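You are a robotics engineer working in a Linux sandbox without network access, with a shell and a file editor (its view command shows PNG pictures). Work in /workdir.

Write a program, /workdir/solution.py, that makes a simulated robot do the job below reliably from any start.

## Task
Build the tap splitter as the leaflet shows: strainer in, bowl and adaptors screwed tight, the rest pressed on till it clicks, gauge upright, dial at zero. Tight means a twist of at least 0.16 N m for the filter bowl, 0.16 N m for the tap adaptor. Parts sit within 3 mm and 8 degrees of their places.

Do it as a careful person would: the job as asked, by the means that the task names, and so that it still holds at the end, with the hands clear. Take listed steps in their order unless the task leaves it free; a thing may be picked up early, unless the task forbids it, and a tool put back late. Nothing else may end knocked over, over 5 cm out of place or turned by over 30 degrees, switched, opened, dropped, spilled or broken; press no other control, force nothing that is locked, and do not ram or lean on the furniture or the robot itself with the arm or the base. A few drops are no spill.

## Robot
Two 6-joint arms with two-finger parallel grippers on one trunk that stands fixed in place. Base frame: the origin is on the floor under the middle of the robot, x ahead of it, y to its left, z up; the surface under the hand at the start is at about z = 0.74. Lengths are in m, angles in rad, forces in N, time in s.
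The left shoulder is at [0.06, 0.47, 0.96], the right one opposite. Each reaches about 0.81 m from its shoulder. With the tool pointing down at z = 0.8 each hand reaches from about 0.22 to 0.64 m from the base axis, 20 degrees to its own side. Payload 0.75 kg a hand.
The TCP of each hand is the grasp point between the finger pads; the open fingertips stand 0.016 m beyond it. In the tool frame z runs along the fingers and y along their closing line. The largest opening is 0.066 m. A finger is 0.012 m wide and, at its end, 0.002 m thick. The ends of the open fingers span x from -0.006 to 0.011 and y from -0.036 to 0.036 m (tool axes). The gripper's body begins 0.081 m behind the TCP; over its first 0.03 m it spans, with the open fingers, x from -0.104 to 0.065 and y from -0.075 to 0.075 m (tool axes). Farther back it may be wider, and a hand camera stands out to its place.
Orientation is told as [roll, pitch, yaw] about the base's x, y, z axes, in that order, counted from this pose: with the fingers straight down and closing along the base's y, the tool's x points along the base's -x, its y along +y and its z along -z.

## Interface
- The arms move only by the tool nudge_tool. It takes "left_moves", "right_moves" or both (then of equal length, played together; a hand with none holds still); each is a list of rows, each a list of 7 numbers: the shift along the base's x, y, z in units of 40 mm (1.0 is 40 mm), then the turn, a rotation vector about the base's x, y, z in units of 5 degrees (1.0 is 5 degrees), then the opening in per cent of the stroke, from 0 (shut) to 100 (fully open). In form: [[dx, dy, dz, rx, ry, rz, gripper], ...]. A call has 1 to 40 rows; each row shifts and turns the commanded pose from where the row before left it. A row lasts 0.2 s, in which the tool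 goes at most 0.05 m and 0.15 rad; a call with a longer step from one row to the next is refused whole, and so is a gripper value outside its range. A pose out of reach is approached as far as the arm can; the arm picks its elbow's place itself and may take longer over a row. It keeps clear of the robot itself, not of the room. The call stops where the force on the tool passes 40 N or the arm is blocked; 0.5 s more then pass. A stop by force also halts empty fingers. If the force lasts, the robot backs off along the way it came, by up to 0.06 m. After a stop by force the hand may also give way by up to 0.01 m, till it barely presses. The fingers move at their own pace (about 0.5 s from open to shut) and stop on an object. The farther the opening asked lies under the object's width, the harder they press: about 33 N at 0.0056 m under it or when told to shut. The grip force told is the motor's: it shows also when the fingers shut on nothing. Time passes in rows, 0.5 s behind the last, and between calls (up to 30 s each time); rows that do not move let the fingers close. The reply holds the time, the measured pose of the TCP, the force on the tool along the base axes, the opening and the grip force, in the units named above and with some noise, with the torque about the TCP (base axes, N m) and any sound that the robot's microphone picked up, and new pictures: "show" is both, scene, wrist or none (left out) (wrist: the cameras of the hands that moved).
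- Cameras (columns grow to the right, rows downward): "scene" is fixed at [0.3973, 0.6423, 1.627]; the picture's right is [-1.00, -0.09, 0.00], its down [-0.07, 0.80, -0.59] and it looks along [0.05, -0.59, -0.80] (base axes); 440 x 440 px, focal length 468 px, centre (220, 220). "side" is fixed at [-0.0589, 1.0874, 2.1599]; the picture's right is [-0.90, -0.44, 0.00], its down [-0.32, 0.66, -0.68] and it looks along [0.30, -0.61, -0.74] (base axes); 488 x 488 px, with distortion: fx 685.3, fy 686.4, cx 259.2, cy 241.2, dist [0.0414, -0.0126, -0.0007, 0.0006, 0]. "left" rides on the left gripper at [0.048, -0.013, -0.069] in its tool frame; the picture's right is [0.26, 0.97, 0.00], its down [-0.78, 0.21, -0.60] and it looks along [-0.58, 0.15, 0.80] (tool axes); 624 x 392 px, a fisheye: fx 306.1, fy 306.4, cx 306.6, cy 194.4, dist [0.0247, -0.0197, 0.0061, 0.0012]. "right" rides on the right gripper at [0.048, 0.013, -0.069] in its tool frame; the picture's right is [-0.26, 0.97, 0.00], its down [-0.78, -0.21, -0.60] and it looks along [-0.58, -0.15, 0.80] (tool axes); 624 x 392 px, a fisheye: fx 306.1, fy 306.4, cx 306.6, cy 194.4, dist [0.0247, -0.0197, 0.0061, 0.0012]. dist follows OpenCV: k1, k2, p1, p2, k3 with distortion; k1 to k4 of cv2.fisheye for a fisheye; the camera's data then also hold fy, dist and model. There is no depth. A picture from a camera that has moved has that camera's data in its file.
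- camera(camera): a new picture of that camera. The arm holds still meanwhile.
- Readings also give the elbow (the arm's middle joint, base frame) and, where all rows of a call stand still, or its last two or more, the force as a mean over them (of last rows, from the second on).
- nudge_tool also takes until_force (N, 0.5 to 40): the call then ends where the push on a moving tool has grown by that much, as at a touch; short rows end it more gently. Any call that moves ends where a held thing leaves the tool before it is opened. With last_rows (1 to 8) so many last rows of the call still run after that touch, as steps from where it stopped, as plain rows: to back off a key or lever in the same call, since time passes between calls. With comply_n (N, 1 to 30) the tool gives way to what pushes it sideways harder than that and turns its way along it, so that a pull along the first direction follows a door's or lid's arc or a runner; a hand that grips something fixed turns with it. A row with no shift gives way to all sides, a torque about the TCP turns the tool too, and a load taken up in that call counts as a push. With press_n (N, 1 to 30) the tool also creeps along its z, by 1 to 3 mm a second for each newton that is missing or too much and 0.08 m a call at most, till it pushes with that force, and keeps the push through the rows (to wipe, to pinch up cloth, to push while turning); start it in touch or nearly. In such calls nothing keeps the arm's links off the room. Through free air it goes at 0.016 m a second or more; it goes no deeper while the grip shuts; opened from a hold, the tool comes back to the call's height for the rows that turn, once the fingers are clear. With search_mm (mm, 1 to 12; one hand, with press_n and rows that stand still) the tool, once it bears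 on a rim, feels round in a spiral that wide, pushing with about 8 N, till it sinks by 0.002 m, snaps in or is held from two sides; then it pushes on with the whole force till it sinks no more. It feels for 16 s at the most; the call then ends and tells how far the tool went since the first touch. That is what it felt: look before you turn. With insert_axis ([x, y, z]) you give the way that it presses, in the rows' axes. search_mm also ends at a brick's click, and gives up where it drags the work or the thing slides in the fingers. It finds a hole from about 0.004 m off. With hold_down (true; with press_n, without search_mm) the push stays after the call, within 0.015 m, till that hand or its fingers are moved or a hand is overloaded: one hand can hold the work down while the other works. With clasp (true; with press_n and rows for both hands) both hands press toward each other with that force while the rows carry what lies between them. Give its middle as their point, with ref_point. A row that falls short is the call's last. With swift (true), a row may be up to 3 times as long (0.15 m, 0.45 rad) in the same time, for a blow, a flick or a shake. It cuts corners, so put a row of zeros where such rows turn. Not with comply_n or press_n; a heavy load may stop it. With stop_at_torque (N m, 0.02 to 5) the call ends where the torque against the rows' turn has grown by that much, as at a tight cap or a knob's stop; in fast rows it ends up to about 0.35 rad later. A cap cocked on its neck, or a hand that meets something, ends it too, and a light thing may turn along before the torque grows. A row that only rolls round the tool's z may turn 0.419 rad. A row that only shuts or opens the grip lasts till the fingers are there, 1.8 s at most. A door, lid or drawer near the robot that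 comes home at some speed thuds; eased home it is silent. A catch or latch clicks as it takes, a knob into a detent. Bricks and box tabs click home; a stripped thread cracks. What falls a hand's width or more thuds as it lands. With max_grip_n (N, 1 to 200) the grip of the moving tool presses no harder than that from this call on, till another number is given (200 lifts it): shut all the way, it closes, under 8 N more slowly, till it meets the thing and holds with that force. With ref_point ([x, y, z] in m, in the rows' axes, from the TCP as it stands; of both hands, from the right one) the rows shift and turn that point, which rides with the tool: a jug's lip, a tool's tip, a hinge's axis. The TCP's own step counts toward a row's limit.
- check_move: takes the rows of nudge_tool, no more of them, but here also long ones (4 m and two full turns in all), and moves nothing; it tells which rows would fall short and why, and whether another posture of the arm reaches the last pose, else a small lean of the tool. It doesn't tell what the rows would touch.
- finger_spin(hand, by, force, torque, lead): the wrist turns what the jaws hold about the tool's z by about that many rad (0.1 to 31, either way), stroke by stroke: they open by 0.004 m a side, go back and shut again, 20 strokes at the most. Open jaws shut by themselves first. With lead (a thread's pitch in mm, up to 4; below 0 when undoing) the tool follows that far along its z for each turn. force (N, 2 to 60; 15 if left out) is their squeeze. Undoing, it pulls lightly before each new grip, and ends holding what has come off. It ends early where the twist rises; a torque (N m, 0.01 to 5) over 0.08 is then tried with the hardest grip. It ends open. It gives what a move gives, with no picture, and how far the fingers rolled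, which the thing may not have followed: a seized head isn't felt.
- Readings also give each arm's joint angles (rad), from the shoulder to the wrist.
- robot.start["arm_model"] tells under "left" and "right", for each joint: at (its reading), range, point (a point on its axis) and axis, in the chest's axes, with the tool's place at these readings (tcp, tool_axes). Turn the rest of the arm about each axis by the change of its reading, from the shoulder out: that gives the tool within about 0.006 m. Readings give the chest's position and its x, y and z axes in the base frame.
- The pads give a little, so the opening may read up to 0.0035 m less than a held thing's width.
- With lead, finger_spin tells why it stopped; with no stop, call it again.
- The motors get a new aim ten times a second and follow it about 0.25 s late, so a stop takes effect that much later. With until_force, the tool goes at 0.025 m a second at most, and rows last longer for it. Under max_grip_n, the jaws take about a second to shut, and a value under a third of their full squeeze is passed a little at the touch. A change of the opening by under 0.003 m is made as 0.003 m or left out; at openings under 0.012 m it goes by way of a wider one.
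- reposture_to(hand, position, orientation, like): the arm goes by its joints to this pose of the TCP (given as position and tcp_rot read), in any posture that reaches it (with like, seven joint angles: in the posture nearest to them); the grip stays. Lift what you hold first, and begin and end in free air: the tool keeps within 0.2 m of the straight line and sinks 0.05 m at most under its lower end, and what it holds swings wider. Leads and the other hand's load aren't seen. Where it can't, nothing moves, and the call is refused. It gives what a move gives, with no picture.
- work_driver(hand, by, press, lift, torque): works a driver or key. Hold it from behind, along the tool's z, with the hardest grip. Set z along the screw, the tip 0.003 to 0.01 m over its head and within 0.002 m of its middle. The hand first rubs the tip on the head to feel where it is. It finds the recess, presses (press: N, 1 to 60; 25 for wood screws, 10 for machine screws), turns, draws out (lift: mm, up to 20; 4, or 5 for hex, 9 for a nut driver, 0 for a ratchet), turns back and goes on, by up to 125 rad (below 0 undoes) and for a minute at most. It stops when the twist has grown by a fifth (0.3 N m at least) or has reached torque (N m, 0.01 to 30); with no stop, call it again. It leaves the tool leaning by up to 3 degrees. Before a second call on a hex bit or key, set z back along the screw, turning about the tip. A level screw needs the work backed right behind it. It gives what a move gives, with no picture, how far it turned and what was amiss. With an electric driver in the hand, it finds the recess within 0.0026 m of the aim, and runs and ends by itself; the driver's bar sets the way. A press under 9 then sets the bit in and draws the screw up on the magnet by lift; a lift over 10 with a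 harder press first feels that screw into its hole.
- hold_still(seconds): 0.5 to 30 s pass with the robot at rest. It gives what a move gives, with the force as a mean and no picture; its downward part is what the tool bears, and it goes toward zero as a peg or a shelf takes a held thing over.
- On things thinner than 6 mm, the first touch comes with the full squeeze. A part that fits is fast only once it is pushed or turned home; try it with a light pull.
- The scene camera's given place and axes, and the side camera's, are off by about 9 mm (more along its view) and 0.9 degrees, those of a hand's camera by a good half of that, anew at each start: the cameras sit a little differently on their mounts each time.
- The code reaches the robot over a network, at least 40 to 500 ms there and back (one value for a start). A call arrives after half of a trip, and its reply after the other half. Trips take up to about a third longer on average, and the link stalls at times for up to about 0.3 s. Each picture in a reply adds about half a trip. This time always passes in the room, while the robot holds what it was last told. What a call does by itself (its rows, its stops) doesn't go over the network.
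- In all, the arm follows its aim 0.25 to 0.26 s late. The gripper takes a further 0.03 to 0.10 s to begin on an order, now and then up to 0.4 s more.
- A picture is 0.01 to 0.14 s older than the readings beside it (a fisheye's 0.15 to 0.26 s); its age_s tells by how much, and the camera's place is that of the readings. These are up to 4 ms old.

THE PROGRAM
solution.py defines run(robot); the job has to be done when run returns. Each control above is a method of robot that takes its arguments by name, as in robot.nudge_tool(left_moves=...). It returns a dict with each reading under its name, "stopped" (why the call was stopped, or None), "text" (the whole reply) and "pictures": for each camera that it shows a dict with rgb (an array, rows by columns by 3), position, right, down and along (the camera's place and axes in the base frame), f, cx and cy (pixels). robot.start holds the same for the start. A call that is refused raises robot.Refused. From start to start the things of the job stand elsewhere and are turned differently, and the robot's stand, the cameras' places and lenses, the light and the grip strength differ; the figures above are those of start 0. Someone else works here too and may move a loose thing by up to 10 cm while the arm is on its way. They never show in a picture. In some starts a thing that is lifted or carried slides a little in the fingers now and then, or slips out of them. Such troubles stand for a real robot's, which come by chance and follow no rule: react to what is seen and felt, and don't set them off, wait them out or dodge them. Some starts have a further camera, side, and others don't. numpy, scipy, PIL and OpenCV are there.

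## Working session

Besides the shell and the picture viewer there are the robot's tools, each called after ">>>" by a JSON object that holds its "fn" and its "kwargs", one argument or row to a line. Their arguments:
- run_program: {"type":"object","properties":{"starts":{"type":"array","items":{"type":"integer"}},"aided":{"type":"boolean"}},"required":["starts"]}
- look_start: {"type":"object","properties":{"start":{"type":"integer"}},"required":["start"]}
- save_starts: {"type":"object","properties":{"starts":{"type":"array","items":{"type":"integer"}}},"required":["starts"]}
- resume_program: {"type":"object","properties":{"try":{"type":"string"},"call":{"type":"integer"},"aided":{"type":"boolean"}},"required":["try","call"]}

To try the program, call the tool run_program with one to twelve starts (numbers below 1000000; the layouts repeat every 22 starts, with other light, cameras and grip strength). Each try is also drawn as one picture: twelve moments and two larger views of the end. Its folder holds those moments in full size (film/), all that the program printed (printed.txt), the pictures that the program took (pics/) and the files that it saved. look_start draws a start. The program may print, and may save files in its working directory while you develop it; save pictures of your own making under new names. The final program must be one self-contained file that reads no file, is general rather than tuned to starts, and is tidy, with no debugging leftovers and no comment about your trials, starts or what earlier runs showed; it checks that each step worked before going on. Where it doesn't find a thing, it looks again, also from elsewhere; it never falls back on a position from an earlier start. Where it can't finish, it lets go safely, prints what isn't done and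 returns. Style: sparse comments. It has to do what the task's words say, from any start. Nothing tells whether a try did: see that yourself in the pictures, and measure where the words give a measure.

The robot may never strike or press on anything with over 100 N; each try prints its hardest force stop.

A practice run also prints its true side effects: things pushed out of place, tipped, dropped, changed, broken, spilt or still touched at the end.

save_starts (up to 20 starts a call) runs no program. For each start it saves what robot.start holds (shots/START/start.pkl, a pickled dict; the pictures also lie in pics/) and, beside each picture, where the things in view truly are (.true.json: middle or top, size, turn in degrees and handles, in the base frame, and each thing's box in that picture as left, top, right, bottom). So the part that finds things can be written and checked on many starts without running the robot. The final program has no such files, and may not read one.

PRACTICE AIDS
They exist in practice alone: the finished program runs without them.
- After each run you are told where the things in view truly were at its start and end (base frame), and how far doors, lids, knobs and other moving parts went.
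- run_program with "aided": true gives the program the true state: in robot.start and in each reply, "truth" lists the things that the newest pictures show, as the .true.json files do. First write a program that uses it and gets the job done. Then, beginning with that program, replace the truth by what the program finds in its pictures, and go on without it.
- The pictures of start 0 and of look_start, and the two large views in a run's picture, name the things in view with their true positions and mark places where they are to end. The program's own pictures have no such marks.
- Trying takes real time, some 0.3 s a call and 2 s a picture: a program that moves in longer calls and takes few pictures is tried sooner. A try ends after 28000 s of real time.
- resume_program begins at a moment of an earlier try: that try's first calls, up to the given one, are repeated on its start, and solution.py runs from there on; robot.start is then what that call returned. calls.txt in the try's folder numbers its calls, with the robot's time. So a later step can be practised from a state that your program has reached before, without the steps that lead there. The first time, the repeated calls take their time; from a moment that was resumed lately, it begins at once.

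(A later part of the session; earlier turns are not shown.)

```bash
cd /workdir; ls; ls src dev; wc -l src/*.py; cat dev/mk.sh; grep -n "tmp" src/*.py
```

```text
__pycache__
dev
pics
runs
shots
solution.py
src
start0
view
dev:
an5.py
an6.py
base.py
board.pkl
cal0.pkl
cal1.pkl
cal2.pkl
call.py
col.pkl
col0.py
core.py
d26.py
d7.py
e1.py
e2.py
e3.py
e4.py
e5.py
e6.py
ed.py
err0.pkl
err13.pkl
err15.pkl
err17.pkl
err2.pkl
err9.pkl
fing.pkl
fit2.py
fitboard.py
fitfing.py
fitfing2.py
fitparts.py
kin1.py
kin2.py
kin3.py
layouts.pkl
logged.py
mfit.py
mk.sh
mont.py
parts.pkl
parts2.pkl
rep.sh
replay.py
scores.py
see.sh
sfm.pkl
sfm.py
sfm2.pkl
show.py
survey.py
t1.py
t10.py
t11.py
t12.py
t13.py
t14.py
t15.py
t16.py
t17.py
t18.py
t19.py
t2.py
t20.py
t21.py
t22.py
t23.py
t24.py
t25.py
t26.py
t27.py
t3.py
t4.py
t5.py
t6.py
t7.py
t8.py
t9.py
tr.py
vb.py
x1.py
x10.py
x11.py
x12.py
x2.py
x3.py
x4.py
x5.py
x6.py
x7.py
x8.py
x9.py
xlib.py

src:
a_head.py
b_shape.py
c_models.py
d_arm.py
e_vision.py
f_bench.py
g_parts.py
h_plan.py
i_work.py
   84 src/a_head.py
  154 src/b_shape.py
  117 src/c_models.py
  158 src/d_arm.py
  162 src/e_vision.py
  105 src/f_bench.py
   99 src/g_parts.py
  263 src/h_plan.py
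  448 src/i_work.py
 1590 total
#!/bin/bash
cd /workdir; cat src/*.py "$@" dev/logged.py > solution.py; python3 -m py_compile solution.py
src/h_plan.py:237:            print(arm.hand, point, spread, len(some), round(costs.min(), 1), round(gaps[costs.argmin()] * 1e3, 1), round(skew[some[costs.argmin()]] / DEG), q[some[costs.argmin()]])  # tmp
```

```bash
cd /workdir; cat src/a_head.py src/b_shape.py src/c_models.py
```

```text
"""Builds the tap splitter: models of its parts are fitted to the hand cameras' pictures."""
import collections
import functools
import itertools

import cv2
import numpy as np
from scipy import ndimage
from scipy.optimize import least_squares
from scipy.spatial.transform import Rotation

MM, DEG = 0.001, np.pi / 180
TABLE = 0.74
X, Y, Z = np.eye(3)
norm, inv = np.linalg.norm, np.linalg.inv


# ---------------------------------------------------------------- poses

def unit(v):
    return v / np.maximum(norm(v, axis=-1, keepdims=True), 1e-12)


def wrap(a, period=2 * np.pi):
    return (a + period / 2) % period - period / 2


def rot(v):
    angle = np.sqrt(v[0] ** 2 + v[1] ** 2 + v[2] ** 2) + 1e-30
    k = np.array([[0, -v[2], v[1]], [v[2], 0, -v[0]], [-v[1], v[0], 0]]) / angle
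    return np.eye(3) + np.sin(angle) * k + (1 - np.cos(angle)) * k @ k


def rotvec(r):
    return Rotation.from_matrix(r).as_rotvec()


def swing(a, b):
    """The shortest rotation vector that turns direction a into b."""
    axis = np.cross(a, b)
    return unit(axis) * np.arctan2(norm(axis), np.dot(a, b))


def angle(a, b):
    return np.arctan2(norm(np.cross(a, b)), np.dot(a, b))


def heading(v):
    return np.arctan2(v[1], v[0])


def level(a):
    return np.array([np.cos(a), np.sin(a), 0.0])


def pose(p=(0, 0, 0), r=np.eye(3)):
    t = np.eye(4)
    t[:3, :3], t[:3, 3] = r, p
    return t


def spin(axis, angles):
    """Poses turned by these angles about axis 0, 1 or 2."""
    t, i, j = np.tile(np.eye(4), np.shape(angles) + (1, 1)), (axis + 1) % 3, (axis + 2) % 3
    t[..., i, i], t[..., j, j], t[..., j, i], t[..., i, j] = np.cos(angles), np.cos(angles), np.sin(angles), -np.sin(angles)
    return t


def apply(t, points):
    return np.asarray(points) @ t[:3, :3].T + t[:3, 3]


def moved(t, step):
    """Pose t shifted by step[:3] and turned about its own origin by step[3:], in the outer axes."""
    return pose(t[:3, 3] + step[:3], rot(step[3:]) @ t[:3, :3])


def shifted(t, shift):
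    return pose(t[:3, 3] + shift, t[:3, :3])


def between(a, b):
    return np.concatenate([b[..., :3, 3] - a[..., :3, 3], rotvec(b[..., :3, :3] @ a[..., :3, :3].swapaxes(-1, -2))], -1)


# ---------------------------------------------------------------- solid models (mm in, m out)

(NOTHING, TOP, GREEN, BRASS, BLACK, SLATE, GREY, WHITE, RED, ORANGE, BLUE, LIME, YELLOW, GLASS, MESH, FINGER, PAPER,
 PRINT) = range(18)


class Shape:
    """A union of cone frusta and convex prisms, with the lines on it that can show as edges."""

    def __init__(self, spacing=1.5):
        self.spacing = spacing
        self.cones, self.prisms, self.lines = [], [], []

    def count(self, length):
        return int(length / self.spacing + 0.37) + 1

    def line(self, a, b):
        a, b = np.array(a, float), np.array(b, float)
        n = self.count(norm(b - a))
        self.lines.append(np.c_[(a + np.outer((np.arange(n) + 0.5) / n, b - a)) * MM, np.tile(unit(b - a), (n, 1))])

    def lathe(self, profile, at=(0, 0, 0), axis=Z, edges=True):
        """Rows of (height, radius[, colour from here on])."""
        at, frame = np.array(at, float), rot(swing(Z, axis)) if axis[2] > -0.99 else np.diag([1.0, -1, -1])
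        colour, slope = None, None
        for a, b in zip(profile, list(profile[1:]) + [None]):
            before, colour = (colour, slope), a[2] if len(a) > 2 else colour
            slope = np.arctan2(b[1] - a[1], b[0] - a[0]) if b else None
            if b and b[0] - a[0] > 0.01:
                self.cones.append([*(at + a[0] * axis) * MM, *axis, (b[0] - a[0]) * MM, a[1] * MM, b[1] * MM, colour, edges])
            if edges and (slope is None or before[0] != colour or abs(slope - before[1]) > 25 * DEG):
                turn = np.linspace(0, 2 * np.pi, max(8, self.count(2 * np.pi * a[1])), endpoint=False)
                ring = np.c_[np.cos(turn), np.sin(turn), 0 * turn] @ frame.T
                self.lines.append(np.c_[(at + a[0] * axis + a[1] * ring) * MM, np.cross(axis, ring)])
        return self

    def disc(self, radius, colour, at, axis=Z):
        return self.lathe([(0, radius, colour), (0.05, radius)], at, axis)

    def prism(self, foot, head, colour, edges=True):
        foot, head = np.array(foot, float), np.array(head, float)
        middle, planes = np.r_[foot, head].mean(0), []
        sides = np.stack([foot, np.roll(foot, -1, 0), np.roll(head, -1, 0), head], 1)
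        for face in [foot, head, *sides]:
            centre = face.mean(0)
            normal = unit(np.cross(face - centre, np.roll(face, -1, 0) - centre).sum(0))
            normal *= np.sign(normal @ (centre - middle))
            planes.append([*normal, normal @ centre * MM])
        self.prisms.append((planes + planes[:1] * (10 - len(planes)), np.r_[foot, head] * MM, colour))
        for a, b, c, d in sides if edges else []:
            self.line(d, c)
            if norm(d - a) > 1:
                self.line(a, b)
                self.line(a, d)
        return self

    def slab(self, outline, low, high, colour):
        return self.prism([(x, y, low) for x, y in outline], [(x, y, high) for x, y in outline], colour)

    def box(self, x, y, half_x, half_y, low, high, colour, corner=0):
        quarter = [(half_x, half_y - corner), (half_x - corner, half_y)] if corner else [(half_x, half_y)]
        half = quarter + [(-a, b) for a, b in quarter[::-1]]
        return self.slab([(x + s * a, y + s * b) for s in (1, -1) for a, b in half], low, high, colour)

    def done(self):
        cones = self.cones = np.array(self.cones).reshape(-1, 11)
        self.lines = np.concatenate(self.lines) if self.lines else np.zeros((0, 6))
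        self.planes = np.array([p[0] for p in self.prisms]).reshape(-1, 10, 4)
        self.colours = np.array(list(cones[:, 9]) + [p[2] for p in self.prisms], int)
        self.centres = np.array(list(cones[:, :3] + cones[:, 3:6] * cones[:, 6:7] / 2)
                                + [p[1].mean(0) for p in self.prisms])
        self.radii = np.r_[np.hypot(cones[:, 6] / 2, cones[:, 7:9].max(1)),
                           [norm(p[1] - p[1].mean(0), axis=1).max() for p in self.prisms]]
        turn = np.linspace(0, 2 * np.pi, 24, endpoint=False)
        rings = [c[:3] + c[3:6] * h + r * np.c_[np.cos(turn), np.sin(turn), 0 * turn] @ rot(swing(Z, c[3:6])).T
                 for c in cones for h, r in ((0, c[7]), (c[6], c[8]))]
        self.corners = np.concatenate(rings + [p[1] for p in self.prisms])
        self.middle = (self.corners.min(0) + self.corners.max(0)) / 2
        self.radius = norm(self.corners - self.middle, axis=1).max()
        counts = [self.count(h / MM) if h > 0.9 * MM else 0 for h in cones[:, 6] * cones[:, 10]]
        self.limbs = np.array([(i, (k + 0.5) / n, side) for i, n in enumerate(counts)
                               for k in range(n) for side in (-1, 1)]).reshape(-1, 3)
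        return self

    def outline(self, eye):
        """Points and tangents of the fixed lines and of the cones' limbs as seen from eye."""
        c = self.cones[self.limbs[:, 0].astype(int)]
        axis, slope, along = c[:, 3:6], (c[:, 8] - c[:, 7]) / c[:, 6], self.limbs[:, 1] * c[:, 6]
        height = ((eye - c[:, :3]) * axis).sum(1)
        out = eye - c[:, :3] - height[:, None] * axis
        cos = np.clip((c[:, 7] + slope * height) / (norm(out, axis=1) + 1e-9), -1, 1)
        radial = cos[:, None] * unit(out) + (self.limbs[:, 2] * np.sqrt(1 - cos ** 2))[:, None] * np.cross(axis, unit(out))
        points = c[:, :3] + along[:, None] * axis + (c[:, 7] + slope * along)[:, None] * radial
        points[abs(cos) == 1] = eye
        return np.r_[self.lines[:, :3], points], np.r_[self.lines[:, 3:], unit(axis + slope[:, None] * radial)]

    def cast(self, eye, rays):
        """Distance and colour of the first hit of each ray."""
        near = np.flatnonzero(((self.middle - eye) ** 2).sum() - (rays @ (self.middle - eye)) ** 2 < self.radius ** 2)
        offset = self.centres - eye
        ray, solid = np.nonzero((offset ** 2).sum(1) - (rays[near] @ offset.T) ** 2 < self.radii ** 2)
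        ray = near[ray]
        hits, round_ = np.full(len(ray), np.inf), solid < len(self.cones)
        with np.errstate(divide='ignore', invalid='ignore'):
            c, d = self.cones[solid[round_]], rays[ray[round_]]
            e, slope = eye - c[:, :3], (c[:, 8] - c[:, 7]) / c[:, 6]
            ez, dz = (e * c[:, 3:6]).sum(1), (d * c[:, 3:6]).sum(1) + 1e-12
            near, far = np.sort([-ez / dz, (c[:, 6] - ez) / dz], 0)
            r = c[:, 7] + slope * ez
            qa, qb = 1 - dz ** 2 * (1 + slope ** 2), (e * d).sum(1) - ez * dz - r * slope * dz
            qc = (e * e).sum(1) - ez ** 2 - r ** 2
            wall = (-qb - np.sqrt(qb ** 2 - qa * qc)) / qa
            hits[round_] = np.where((qa * near + 2 * qb) * near + qc <= 0, near,
                                    np.where((wall >= near) & (wall <= far), wall, np.inf))
            planes = self.planes[solid[~round_] - len(self.cones)]
            facing = np.einsum('nfk,nk->nf', planes[..., :3], rays[ray[~round_]]) + 1e-12
            t = (planes[..., 3] - planes[..., :3] @ eye) / facing
            near, far = np.where(facing < 0, t, -np.inf).max(1), np.where(facing > 0, t, np.inf).min(1)
            hits[~round_] = np.where(near <= far, near, np.inf)
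        order = np.flatnonzero((hits > 0) & (hits < np.inf))
        order = order[np.argsort(-hits[order])]
        depth, colour = np.full(len(rays), np.inf), np.zeros(len(rays), int)
        depth[ray[order]], colour[ray[order]] = hits[order], self.colours[solid[order]]
        return depth, colour

    def distance(self, points, within):
        """Distance of each point from the surface (below 0 inside), but no more than within."""
        near = np.flatnonzero(norm(points - self.middle, axis=1) < self.radius + within)
        offset = (points[near] ** 2).sum(1)[:, None] - 2 * points[near] @ self.centres.T + (self.centres ** 2).sum(1)
        point, solid = np.nonzero(offset < (self.radii + within) ** 2)
        point, round_, gaps = near[point], solid < len(self.cones), np.zeros(len(point))
        c = self.cones[solid[round_]]
        e = points[point[round_]] - c[:, :3]
        along = (e * c[:, 3:6]).sum(1)
        out = norm(e - along[:, None] * c[:, 3:6], axis=1) - c[:, 7] - (c[:, 8] - c[:, 7]) * np.clip(along / c[:, 6], 0, 1)
        along = abs(along - c[:, 6] / 2) - c[:, 6] / 2
        gaps[round_] = np.where((out > 0) & (along > 0), np.hypot(out, along), np.maximum(out, along))
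        planes = self.planes[solid[~round_] - len(self.cones)]
        gaps[~round_] = (np.einsum('nfk,nk->nf', planes[..., :3], points[point[~round_]]) - planes[..., 3]).max(1)
        result = np.full(len(points), float(within))
        np.minimum.at(result, point, gaps)
        return result


def cast(scene, eye, rays):
    """Distance, colour and index of what each ray meets in a list of (shape, pose)."""
    depth, colour, index = np.full(len(rays), np.inf), np.zeros(len(rays), int), np.full(len(rays), -1)
    for i, (shape, at) in enumerate(scene):
        d, c = shape.cast(apply(inv(at), eye), rays @ at[:3, :3])
        nearer = d < depth
        depth[nearer], colour[nearer], index[nearer] = d[nearer], c[nearer], i
    return depth, colour, index



def board_shape():
    s = Shape(2.5).box(0, 0, 199.5, 89.4, 0, 16, GREEN)
    for x, y in itertools.product((-190, 190), (-80, 80)):
        s.lathe([(16, 3.7, GREY), (18.1, 3.7)], (x, y, 0))
    s.lathe([(-179.2, 12, BRASS), (165.9, 12)], (0, 45.5, 34.2), X)
    nut = [(45.5 + 17 * np.cos(k * np.pi / 3), 34.2 + 17 * np.sin(k * np.pi / 3)) for k in range(6)]
    for a, b in ((-197.3, -179.2), (165.9, 183.9)):
        s.prism([(a, y, z) for y, z in nut], [(b, y, z) for y, z in nut], BRASS)
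    s.lathe([(16, 21.9, BLACK), (53, 21.9), (53, 18), (63.1, 16.7)], (*FILTER, 0)).disc(10.2, BLACK, (*FILTER, 63.1))
    s.box(*TIMER, 35.6, 35.5, 16, 54.4, SLATE, 2).box(*TIMER, 4.37, 2.18, 54.4, 65.9, WHITE)
    for valve, outlet in zip(VALVES, OUTLETS):
        s.lathe([(outlet[1], 9.3, BRASS), (45.5, 9.3)], (valve[0], 0, 34.3), Y)
        s.lathe([(16, 12.7, BRASS), (43, 13.1), (49.5, 10.1)], (*valve, 0)).box(*valve, 4.26, 2.36, 49.5, 59, BRASS)
        s.lathe([(16, 14.85, BRASS), (51.6, 14.85), (51.6, 13), (63.4, 12.1)], (*outlet, 0))
        s.disc(8.8, BRASS, (*outlet, 63.4))
    return s.lathe([(34, 9.9, BRASS), (57.2, 9.9), (57.2, 5.65), (68.5, 5.65)], (*POST, 0)).done()


def leaflet_shape():
    def face(u, v, proud=0.0):
        return u, v * 0.485 - 0.875 * proud, v * 0.875 + 0.485 * proud

    side = [(0, 0), face(0, 297)[1:], (150, 260), (190, 0)]
    s = Shape(6).prism([(-210, y, z) for y, z in side], [(210, y, z) for y, z in side], PAPER)
    sketch = np.array([(-58, 37), (-40, 64), (58, 44), (42, 14)])
    for outline, colour in ([([(73, 19), (195, 19), (195, 74), (73, 74)], GREEN), (sketch, GREEN), (sketch + (-131, 181), GREEN)]
                            + [(sketch * 0.9 + (134 * i, 3 + 84 * j), PRINT) for i, j in ((-1, 0), (-1, 1), (0, 1), (1, 1))]):
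        s.prism([face(u, v) for u, v in outline], [face(u, v, 0.3) for u, v in outline], colour)
    return s.done()


def handle_shape():
    s = Shape(1).lathe([(0, 8.9, RED), (14, 8.9), (16.1, 7)])
    wing = [(6, 1), (21.8, 1), (21.8, 17.6), (19, 20.8), (11.5, 20.8), (6, 15)]
    for k in (-1, 1):
        s.prism([(k * x, -2.75, z) for x, z in wing], [(k * x, 2.75, z) for x, z in wing], RED)
    return s.done()


def gauge_shape():
    s = Shape(1).lathe([(0, 10.8, BRASS), (14.6, 10.8), (14.6, 22.1, BLACK), (29.5, 22.1)]).disc(19.9, WHITE, (0, 0, 29.5))
    for k in range(11):
        out, side = level((225 - 27 * k) * DEG)[:2], level((135 - 27 * k) * DEG)[:2]
        s.slab([out * r + side * w for r, w in ((14.4, -0.5), (18.5, -0.5), (18.5, 0.5), (14.4, 0.5))], 29.5, 29.6, MESH)
    out, side = level(225 * DEG)[:2], level(135 * DEG)[:2]
    return s.slab([out + side * 1.3, out * 15.5, out - side * 1.3], 29.5, 29.7, RED).disc(1.9, BLACK, (0, 0, 29.7)).done()


def socket(profile, mouth):
    return Shape(1).lathe(profile).disc(mouth, BLACK, (0, 0, 0), -Z).done()


def finger_sections(opening, side):
    """Cross-sections of one finger: at its tip, where its straight edges end, and at its root."""
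    return [[(x, side * (opening / 2 / MM + y), z) for x, y in ((near, inner), (far, inner), (far, outer), (near, outer))]
            for z, near, far, inner, outer in ((15, 8.62, -1.51, 0, 1.23), (-30, 18.22, -17.5, 4.45, 19.75),
                                               (-75, 26, -33, 8, 30))]


def finger_shape(opening):
    s = Shape(1.5)
    for side in (-1, 1):
        tip, waist, root = finger_sections(opening, side)
        s.prism(tip, waist, FINGER, False).prism(waist, root, FINGER, False)
        s.lathe([(5, 12, FINGER), (28, 12)], (17, side * opening / 2 / MM, -51), side * Y, False)
        for k in range(4):
            s.line(tip[k], waist[k])
            s.line(tip[k], tip[k - 1])
    return s.done()


FILTER, TIMER, POST = (-148.2, 45.5), (-68.1, 40.5), (115, 49.3)
VALVES, OUTLETS = [(x, -4.7) for x in (9.9, 79.9, 149.9)], [(x, -59.7) for x in (9.9, 79.9, 149.9)]
BOARD, LEAFLET = board_shape(), leaflet_shape()
TABLETOP = Shape().prism([(x, y, -30) for x, y in ((-2e3, -2e3), (2e3, -2e3), (2e3, 2e3), (-2e3, 2e3))],
                         [(x, y, 0) for x, y in ((-2e3, -2e3), (2e3, -2e3), (2e3, 2e3), (-2e3, 2e3))], TOP, False).done()
SHAPES = {
    'strainer': Shape(1).lathe([(0, 9.7, RED), (6, 9.7), (6, 9.5, MESH), (44, 9.5), (44, 9.7, RED), (50, 9.7)])
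    .disc(6.85, BLACK, (0, 0, 50)).disc(6.85, BLACK, (0, 0, 0), -Z).done(),
    'bowl': socket([(0, 21.7, BLACK), (14, 21.7), (14, 20.3, GLASS), (53.5, 20.3), (56.2, 17.7)], 17.9),
    'adaptor': socket([(0, 16.4, GREY), (16, 16.4), (18, 14.5), (18, 7.8), (23.6, 7.8), (27.3, 6.1), (30, 7.7),
                       (33.2, 7.7, BLACK), (36, 7.7, GREY), (38.3, 7.7), (40, 6.4)], 13),
    'handle': handle_shape(),
    'dial': Shape(1).lathe([(0, 20.9, ORANGE), (14.9, 20.9), (17.8, 19.6)])
    .slab([(-6.2, -8.1), (6.2, -8.1), (0, 18.65)], 17.8, 18.3, WHITE).done(),
    'gauge': gauge_shape(),
    'connector': socket([(0, 14.9, LIME), (22, 14.9), (24.8, 13), (24.8, 11.2, BLACK), (29.5, 11.2), (29.5, 12.3),
                         (31.5, 13.8), (43.7, 13.8), (47.8, 9.9), (47.8, 8.5, YELLOW), (72, 8.5)], 7.9),
    'sprinkler': socket([(0, 14.9, BLUE), (22.3, 14.9), (25.8, 13), (25.8, 9.9), (33.3, 9.9), (42.3, 23.1), (48.4, 23.1)], 7.9),
    'nozzle': socket([(0, 14.9, ORANGE), (22, 14.9), (24.8, 13), (24.8, 11.2, BLACK), (31.6, 11.2), (31.6, 13, ORANGE),
                      (45.4, 13), (73.9, 6)], 7.9),
}


def box_points(low, high, spacing=13):
    axes = [np.linspace(a, b, int((b - a) / spacing) + 2) for a, b in zip(low, high)]
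    points = np.array(list(itertools.product(*axes)))
    return points[((points == low) | (points == high)).any(1)] * MM


# The right gripper's rail, its plate, the camera, the housing opposite and the wrist; the left one mirrors it.
BODY = np.concatenate([box_points((-23, -76, -98), (23, 76, -70), 16), box_points((-37, -40, -98), (32, 40, -85), 24),
                       box_points((40, -1, -90), (63, 27, -69)), box_points((-105, -23, -135), (-82, 23, -96)),
                       box_points((-70, -23, -135), (-35, 23, -108), 18), box_points((-38, -38, -240), (38, 38, -150), 39)])


def finger_points(opening):
    points = []
    for side in (-1, 1):
        tip, waist, root = (np.r_[s, (s + np.roll(s, 1, 0)) / 2] for s in np.array(finger_sections(opening, side)))
        points += [tip + k * (waist - tip) for k in (0, 0.1, 0.22, 0.36, 0.5, 0.66, 0.82)]
        points += [waist + k * (root - waist) for k in (0, 0.2, 0.45)]
        points += [[(x, side * (opening / 2 / MM + y), z) for x, z in ((25, -42), (29, -51), (20, -62), (-20, -62))
                    for y in (7, 17, 29)]]
    return np.concatenate(points) * MM
```

```bash
cd /workdir; cat src/d_arm.py src/e_vision.py
```

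```text
# ---------------------------------------------------------------- arms

DOWN = np.diag([-1.0, 1.0, -1.0])
UPPER, BEND = np.hypot(0.06, 0.3), np.arctan2(0.06, 0.3)
LOWEST, HIGHEST = np.array([-2.0, -1.5, 0.52, -2.8, 0.2, -2.9]), np.array([2.0, 1.21, 2.9, 2.8, 2.1, 2.9])
STROKE = 0.066
STIFFNESS = np.array([200, 210, 280, 150, 150, 100])


def forward(q):
    """Tool pose from the shoulder for rows of six joint angles."""
    a, b, c, d, e, f = np.moveaxis(q, -1, 0)
    return (spin(2, a) @ spin(1, b) @ pose((0.06, 0, 0.3)) @ spin(1, c) @ pose((0, 0, 0.3))
            @ spin(2, d) @ spin(1, e) @ spin(2, f) @ pose((0, 0, 0.2)))


def backward(t):
    """Joint angles for tool poses from the shoulder; beyond reach the elbow is straight."""
    wrist = t[..., :3, 3] - 0.2 * t[..., :3, 2]
    elbow = np.arccos(np.clip(((wrist ** 2).sum(-1) - UPPER ** 2 - 0.09) / (0.6 * UPPER), -1, 1))
    turn = np.arctan2(wrist[..., 1], wrist[..., 0])
    lift = (np.arctan2(norm(wrist[..., :2], axis=-1), wrist[..., 2])
            - np.arctan2(0.3 * np.sin(elbow), UPPER + 0.3 * np.cos(elbow)))
    m = spin(1, -lift - elbow) @ spin(2, -turn) @ t
    return np.stack([turn, lift - BEND, elbow + BEND, np.arctan2(m[..., 1, 2], m[..., 0, 2]),
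                     np.arccos(np.clip(m[..., 2, 2], -1, 1)), np.arctan2(m[..., 2, 1], -m[..., 2, 0])], -1)


def jacobian(q):
    return between(forward(q), forward(q + 1e-6 * np.eye(6))).T / 1e-6


def leeway(q):
    return np.minimum(q - LOWEST, HIGHEST - q).min(-1)


def play(q):
    """How far the command has to lead each joint on its way back and on its way forth, for friction and weight."""
    reach = norm(forward(q)[:2, 3])
    return -np.array([3, 88 * reach, 14, 3.5, 3.5, 4]) * 1e-3, np.array([3, -10 * reach, 2, 3.5, 3.5, 4]) * 1e-3


class Mishap(Exception):
    """Something went otherwise than planned, so the step has to be taken up anew."""


class Arm:
    """One arm. Joint angles are as read; poses are true ones, by way of the calibrated errors."""

    def __init__(self, robot, hand):
        self.robot, self.hand, self.side = robot, hand, 1 if hand == 'left' else -1
        self.shoulder = pose(np.add(robot.start['chest position'], robot.start['arm_model'][hand]['point'][1]))
        self.grip, self.table_colour, self.clicked = 100, None, False
        self.take(robot.start)
        shot = robot.start['pictures'][hand]
        axes = Rotation.from_matrix(np.array([shot['right'], shot['down'], shot['along']]).T).as_matrix()
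        self.stated_mount = pose((0.048, -0.013 * self.side, -0.0697), self.read[:3, :3].T @ axes)
        self.correct(np.zeros(18))
        self.resync()

    def correct(self, errors):
        self.base, self.offsets, self.mount = moved(self.shoulder, errors[:6]), errors[6:12], moved(self.stated_mount, errors[12:])

    def tool(self, q=None):
        return self.base @ forward((self.joints if q is None else q) + self.offsets)

    def solve(self, tool):
        return backward(inv(self.base) @ tool) - self.offsets

    def take(self, reply):
        self.reply, self.opening = reply, reply[self.hand + '_opening']
        self.wrench = np.r_[reply[self.hand + '_contact_force'], reply[self.hand + '_ft_torque']]
        heard = str(reply.get('heard'))
        self.clicked = 'snap' in heard or 'click' in heard or self.clicked and 'pop' not in heard
        turn = Rotation.from_euler('xyz', reply[self.hand + '_tcp_rot']).as_matrix()
        self.read = pose(reply[self.hand + '_position'], turn @ DOWN)
        self.joints = backward(inv(self.shoulder) @ self.read)

    def resync(self):
        self.aim, self.planned, self.lead, self.trim, self.unsure = self.read, self.joints, np.zeros(6), np.zeros(6), True

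    def begin(self, q):
        """Goes to these joint angles by an absolute command, so that the commanded pose is known from here on."""
        aim = self.shoulder @ forward(q)
        try:
            self.take(self.robot.reposture_to(hand=self.hand, position=list(aim[:3, 3]), like=self.reply[self.hand + '_joint angles'],
                                              orientation=list(Rotation.from_matrix(aim[:3, :3] @ DOWN).as_euler('xyz'))))
        except self.robot.Refused:
            self.follow([q])
            self.unsure = True
            return
        self.resync()
        if not self.reply['stopped']:
            self.aim, self.planned, self.unsure = aim, q, False

    def send(self, aims, **options):
        """Commands a list of joint angles, one row or more for each. Tells whether all rows ran."""
        rows = []
        for aim in self.shoulder @ forward(np.array(aims)):
            step = between(self.aim, aim)
            count = int(max(norm(step[:3]) / 0.045, norm(step[3:]) / 0.14)) + 1
            rows += [[*step[:3] / count / 0.04, *step[3:] / count / (5 * DEG), self.grip]] * count
            self.aim = aim
        for first in range(0, len(rows), 40):
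            self.take(self.robot.nudge_tool(**{self.hand + '_moves': rows[first:first + 40]}, **options))
            if self.reply['stopped'] or 'out of reach' in self.reply['text']:
                self.resync()
                return False
        return True

    def follow(self, route, pace=1.0, force=np.zeros(3), **options):
        """Goes through these joint angles, pushing with the force; each joint is led by its friction's play."""
        aims = []
        for goal in route:
            poses = forward(np.linspace(self.planned, goal, 9))
            steps = between(poses[:-1], poses[1:])
            count = int(8 * max(norm(steps[:, :3], axis=1).max() / 0.04, norm(steps[:, 3:], axis=1).max() / 0.13) / pace) + 1
            for q in np.linspace(self.planned, goal, count + 1)[1:]:
                self.lead = np.clip(self.lead + 4 * (q - self.planned), *play(q))
                self.planned = q
                aims.append(q + self.lead + self.trim + (jacobian(q)[:3].T @ force / STIFFNESS if force.any() else 0))
        return self.send(aims, **options)

    def settle(self, goal, way=-Z, tolerance=1.2 * MM, route=()):
        """Comes to the goal with every joint moving as it will go on along way, till the lag is learnt."""
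        q = self.solve(goal)
        signs = np.where(self.solve(shifted(goal, 0.01 * way)) - q > -1e-3, 1, -1)
        signs[1] = 1
        back = signs * np.array([8, 16, 12, 14, 12, 14]) * 1e-3
        for _ in range(5):
            arrived = self.follow([*route, q - back, q - back, q - back / 2, q, q], 0.7)
            route, miss = (), between(goal, self.tool())
            say('   settle', self.hand[0], f6(miss), ((self.trim + q - self.joints) * signs * 1e3).round().astype(int), signs.clip(0), round(norm(forward(q)[:2, 3]), 2))  # dbg
            if norm(miss[:3]) > 0.03 or norm(miss[3:]) > 0.15:
                raise Mishap('the arm did not get to its place')
            if arrived:
                self.trim = self.trim + (q - self.joints) * (0.4 if norm(miss[:3]) < 3 * MM else 0.7)
            along = miss[:3] @ way
            if norm(miss[:3] - along * way) < tolerance and abs(along) < 0.002 + tolerance and norm(miss[3:]) < 0.01 + 8 * tolerance:
                break

    def push(self, force, line=None):
        """In touch with something: pushes down with this force, steering for the vertical through the pose line if given."""
        borne = np.zeros(6) if line is None else np.array([12, 12, 0, 0.6, 0.6, 0.3])
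        excess = (self.wrench - np.r_[Z * force, 0, 0, 0] - np.clip(self.wrench, -borne, borne)) * [0.5, 0.5, 1, 0.5, 0.5, 0.5]
        aim = backward(inv(self.shoulder) @ self.aim) + jacobian(self.joints).T @ excess / STIFFNESS
        if line is not None:
            aim += 0.8 * (self.solve(shifted(line, Z * (self.tool()[2, 3] - line[2, 3]))) - self.joints)
        self.send([aim] * 3)
        self.planned = self.joints

    def seek(self, force):
        """Feels round for the hole under the held part and pushes it in."""
        self.take(self.robot.nudge_tool(**{self.hand + '_moves': [[0] * 6 + [self.grip]] * 2}, press_n=force, search_mm=4,
                                        insert_axis=[0, 0, -1]))
        self.resync()


# ---------------------------------------------------------------- pictures

# Per colour: mean and spread of red-green, green-blue and log brightness, in hundredths, relative to the table top.
TINTS = np.array([
    (0, 0, 0, 1e-3, 1e-3, 1e-3), (0, 0, -12, 1.3, 1.5, 32), (-16, 6, -72, 4, 3, 40), (6, 17, -70, 5.5, 3.5, 48),
    (-2, -4, -120, 2.5, 2.5, 35), (-3, -6, -75, 2, 2, 42), (-2, -5, -67, 1.6, 1.8, 32), (-2, -4, 5, 1.6, 1.8, 28),
    (27, -1, -72, 6, 3, 38), (20, 12, -48, 3.5, 3.5, 34), (-9, -23, -60, 3, 4, 38), (-22, 11, -68, 5, 3, 30),
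    (2, 23, -40, 2.5, 3.8, 34), (-4.5, -6, -25, 1.9, 2.1, 24), (-1, -2, -50, 1.8, 2, 25), (-1, -3, -130, 3, 3, 34),
    (-1.5, -3.5, -10, 1.6, 1.8, 35), (-10, 2, -50, 6, 4, 30)], np.float32) / 100
STRAY = 0.04


def tint(rgb):
    total = rgb.sum(-1) + 0.15
    return np.stack([(rgb[..., 0] - rgb[..., 1]) / total, (rgb[..., 1] - rgb[..., 2]) / total,
                     np.log(np.maximum(total, 0.1) / 3.15)], -1)


def likeness(tints, colours):
    """How well tints fit these colours, which fade in the shade."""
    model = TINTS[colours]
    shade = tints[..., 2:] - model[..., 2:3]
    hue = (tints[..., :2] - model[..., :2] * np.clip(1 + 0.7 * shade, 0.3, 1)) / model[..., 3:5]
    return np.exp(-0.5 * ((hue ** 2).sum(-1) + (shade[..., 0] / model[..., 5]) ** 2))


class Picture:
    """What a hand's fisheye camera saw, with colours relative to the table top's."""

    def __init__(self, shot, arm):
        self.arm, self.joints, self.fingers = arm, arm.joints, finger_shape(arm.opening)
        self.focal, self.centre = np.array([shot['f'], shot['fy']]), np.array([shot['cx'], shot['cy']])
        self.angles = np.linspace(0, 1.3, 400)
        self.radii = self.angles * np.polyval([*shot['dist'][::-1], 1], self.angles ** 2)
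        rgb = cv2.GaussianBlur(shot['rgb'].astype(np.float32), (0, 0), 0.6)
        self.size, some = np.array(rgb.shape[1::-1]), rgb[::3, ::3].reshape(-1, 3)
        if arm.table_colour is None:
            arm.table_colour = np.median(some[some.sum(1) > np.percentile(some.sum(1), 65)], 0)
        for _ in range(3):
            plain = likeness(tint(some / arm.table_colour), TOP) > 0.4
            if plain.mean() > 0.1:
                arm.table_colour = np.median(some[plain], 0)
        self.rgb = rgb / arm.table_colour
        self.tints = tint(self.rgb)
        self.refresh()

    def refresh(self):
        self.tool = self.arm.tool(self.joints)
        self.pose = self.tool @ self.arm.mount
        self.eye = self.pose[:3, 3]

    def project(self, points):
        """Pixels of points, and which of them lie in the picture."""
        p = (points - self.eye) @ self.pose[:3, :3]
        out = np.hypot(p[..., 0], p[..., 1]) + 1e-12
        off = np.arctan2(out, p[..., 2])
        pixels = p[..., :2] * (np.interp(off, self.angles, self.radii) / out)[..., None] * self.focal + self.centre
        return pixels, (off < 1.07) & ((pixels > 3) & (pixels < self.size - 4)).all(-1)

    def rays(self, pixels):
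        p = (pixels - self.centre) / self.focal
        off = np.interp(norm(p, axis=-1), self.radii, self.angles)
        return np.concatenate([unit(p) * np.sin(off)[..., None], np.cos(off)[..., None]], -1) @ self.pose[:3, :3].T

    def edges(self, shape, at, scene, reach):
        """For each visible edge point of the shape: how it moves with the pose, and where edges lie across it."""
        points, tangents = shape.outline(apply(inv(at), self.eye))
        points, tangents = apply(at, points), tangents @ at[:3, :3].T
        pixels, inside = self.project(points)
        distance = norm(points - self.eye, axis=1)
        inside &= (distance > 0.02) & (norm(np.cross(tangents, points - self.eye), axis=1) > 0.25 * distance)
        scene = [(shape, at), *scene] + ([] if shape is self.fingers else [(self.fingers, self.tool)])
        inside[inside] = cast(scene, self.eye, unit(points[inside] - self.eye))[0] > distance[inside] - 0.6 * MM
        points, pixels = points[inside], pixels[inside]
        along = unit(self.project(points + 1e-4 * tangents[inside])[0] - pixels)
        across = along[:, ::-1] * [1, -1]
        depth, colours, owners = cast(scene, self.eye, self.rays(np.r_[pixels - 1.5 * across, pixels + 1.5 * across]))
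        hidden = (owners > 0) & (depth < np.tile(distance[inside], 2) - 3 * MM)
        keep = ~hidden.reshape(2, -1).any(0) & (owners == 0).reshape(2, -1).any(0)
        if not keep.any():
            return np.zeros((0, 6)), *np.zeros((2, 0, 4 * reach + 1)), np.zeros(0, bool)
        points, pixels, along, across = points[keep], pixels[keep], along[keep], across[keep]
        first, second = colours.reshape(2, -1)[:, keep, None]
        offsets = np.arange(-reach - 2, reach + 2.1, 0.5)
        line = pixels[:, None] + offsets[:, None] * across[:, None]
        profile = sum(cv2.remap(self.rgb, (line + k * along[:, None]).astype(np.float32), None, cv2.INTER_CUBIC,
                                borderMode=cv2.BORDER_REPLICATE) for k in (-1, 0, 1)) / 3
        slope = norm(profile[:, 4:-2] - profile[:, 2:-4], axis=2)
        before, here, after = slope[:, :-2], slope[:, 1:-1], slope[:, 2:]
        peak = (here > before) & (here >= after)
        places = offsets[4:-4] + np.where(peak, (before - after) / np.minimum(before - 2 * here + after, -1e-6) / 4, 0)
        a, b = likeness(tint(profile), first) + STRAY, likeness(tint(profile), second) + STRAY
        strong = (first != second)[:, 0]
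        sides = np.where(strong[:, None], (a / (a + b))[:, :-8] * (b / (a + b))[:, 8:], 0.4 * (a[:, :-8] * a[:, 8:]) ** 0.25)
        weights = peak * here ** 3 / (here ** 2 + 0.07 ** 2) * sides
        weights *= (weights / (weights.max(1, keepdims=True) + 1e-9)) ** 0.5 / (here + 1e-9)
        gain = np.stack([((self.project(points + 1e-5 * e)[0] - pixels) * across).sum(1) / 1e-5 for e in np.eye(3)], 1)
        return np.c_[gain, np.cross(points - at[:3, 3], gain)], places, weights, strong

    def backdrop(self, scene):
        """For every second pixel: how far the known scene is, and how well it explains the colour."""
        pixels = np.stack(np.meshgrid(*[np.arange(0, n, 2) for n in self.size]), -1)
        depth, colours, _ = cast([(self.fingers, self.tool), *scene], self.eye, self.rays(pixels).reshape(-1, 3))
        colours = colours.reshape(pixels.shape[:2])
        explained = np.maximum.reduce([likeness(self.tints[::2, ::2], np.roll(colours, k, (0, 1)))
                                       for k in ((0, 0), (0, 1), (0, -1), (1, 0), (-1, 0))])
        return ndimage.minimum_filter(depth.reshape(colours.shape), 3), explained

    def votes(self, points, colours, backdrop, slack=0.006):
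        """How much the pixel of each point speaks for its colour (0 to 1), and whether it can be seen."""
        pixels, seen = self.project(points)
        u, v = np.moveaxis(np.where(seen[..., None], pixels + 0.5, 0).astype(int), -1, 0)
        like = likeness(self.tints[v, u], colours)
        seen &= norm(points - self.eye, axis=-1) < backdrop[0][v // 2, u // 2] + slack
        return like / (like + backdrop[1][v // 2, u // 2] + STRAY) * seen, seen

    def evidence(self, shape, at, backdrop, shifts=np.zeros((1, 3)), grid=36):
        """For each shift of the shape: the area that speaks for it and the area in sight, in square metres."""
        middle = apply(at, shape.middle)
        side = unit(np.cross(middle - self.eye, [0.3, 0.9, 0.1]))
        steps = np.linspace(-1, 1, grid) * shape.radius
        rays = unit(middle - self.eye + steps[:, None, None] * side + steps[:, None] * np.cross(unit(middle - self.eye), side))
        depth, colours, _ = cast([(shape, at)], self.eye, rays.reshape(-1, 3))
        hit = depth < np.inf
        points = self.eye + rays.reshape(-1, 3)[hit] * depth[hit, None]
        votes, seen = self.votes(points + shifts[:, None], colours[hit], backdrop)
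        return np.array([votes.sum(1), seen.sum(1)]) * (steps[1] - steps[0]) ** 2


def fit(shape, at, pictures, scene, spread, reaches=(8, 4, 2, 2), axes=np.eye(3), prior=None):
    """Moves a shape onto the pictures' edges. Gives its pose, the information on it and the share of edges met."""
    prior, frame = at if prior is None else prior, np.kron(np.eye(2), axes)
    stiffness = frame @ np.diag(1 / np.square(spread)) @ frame.T
    for reach in reaches:
        gain, places, weights, strong = map(np.concatenate, zip(*[p.edges(shape, at, scene, reach) for p in pictures]))
        step, pull = np.zeros(6), stiffness @ between(at, prior)
        for sigma in np.geomspace(reach / 2, max(0.5, reach / 5), 6):
            near = weights * np.exp(-0.5 * ((places - (gain @ step)[:, None]) / sigma) ** 2)
            total = near.sum(1)
            met = total / (total + 0.06)
            weighted = gain.T * met * np.where(strong, 1, 0.4) / (4 * sigma ** 2)
            information = weighted @ gain
            step = np.linalg.solve(information + stiffness, pull + weighted @ ((near * places).sum(1) / (total + 1e-9)))
        at = moved(at, step)
    return at, information, met[strong].sum() / (strong.sum() + 10)


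def sweep(shape, poses, shifts, pictures, backdrops, grid):
    """The given poses, each with the shift at which the colours fit it best; the best first."""
    found = []
    for at in poses:
        support, area = sum(p.evidence(shape, at, b, shifts, grid) for p, b in zip(pictures, backdrops))
        score = support - 0.4 * area
        found.append((score.max(), shifted(at, shifts[score.argmax()])))
    return [at for _, at in sorted(found, key=lambda f: -f[0])]


def scan(shape, poses, pictures, backdrops, span, count, grid=18):
    steps = np.linspace(-span, span, count)
    return sweep(shape, poses, np.array([(x, y, 0) for x in steps for y in steps]), pictures, backdrops, grid)
```

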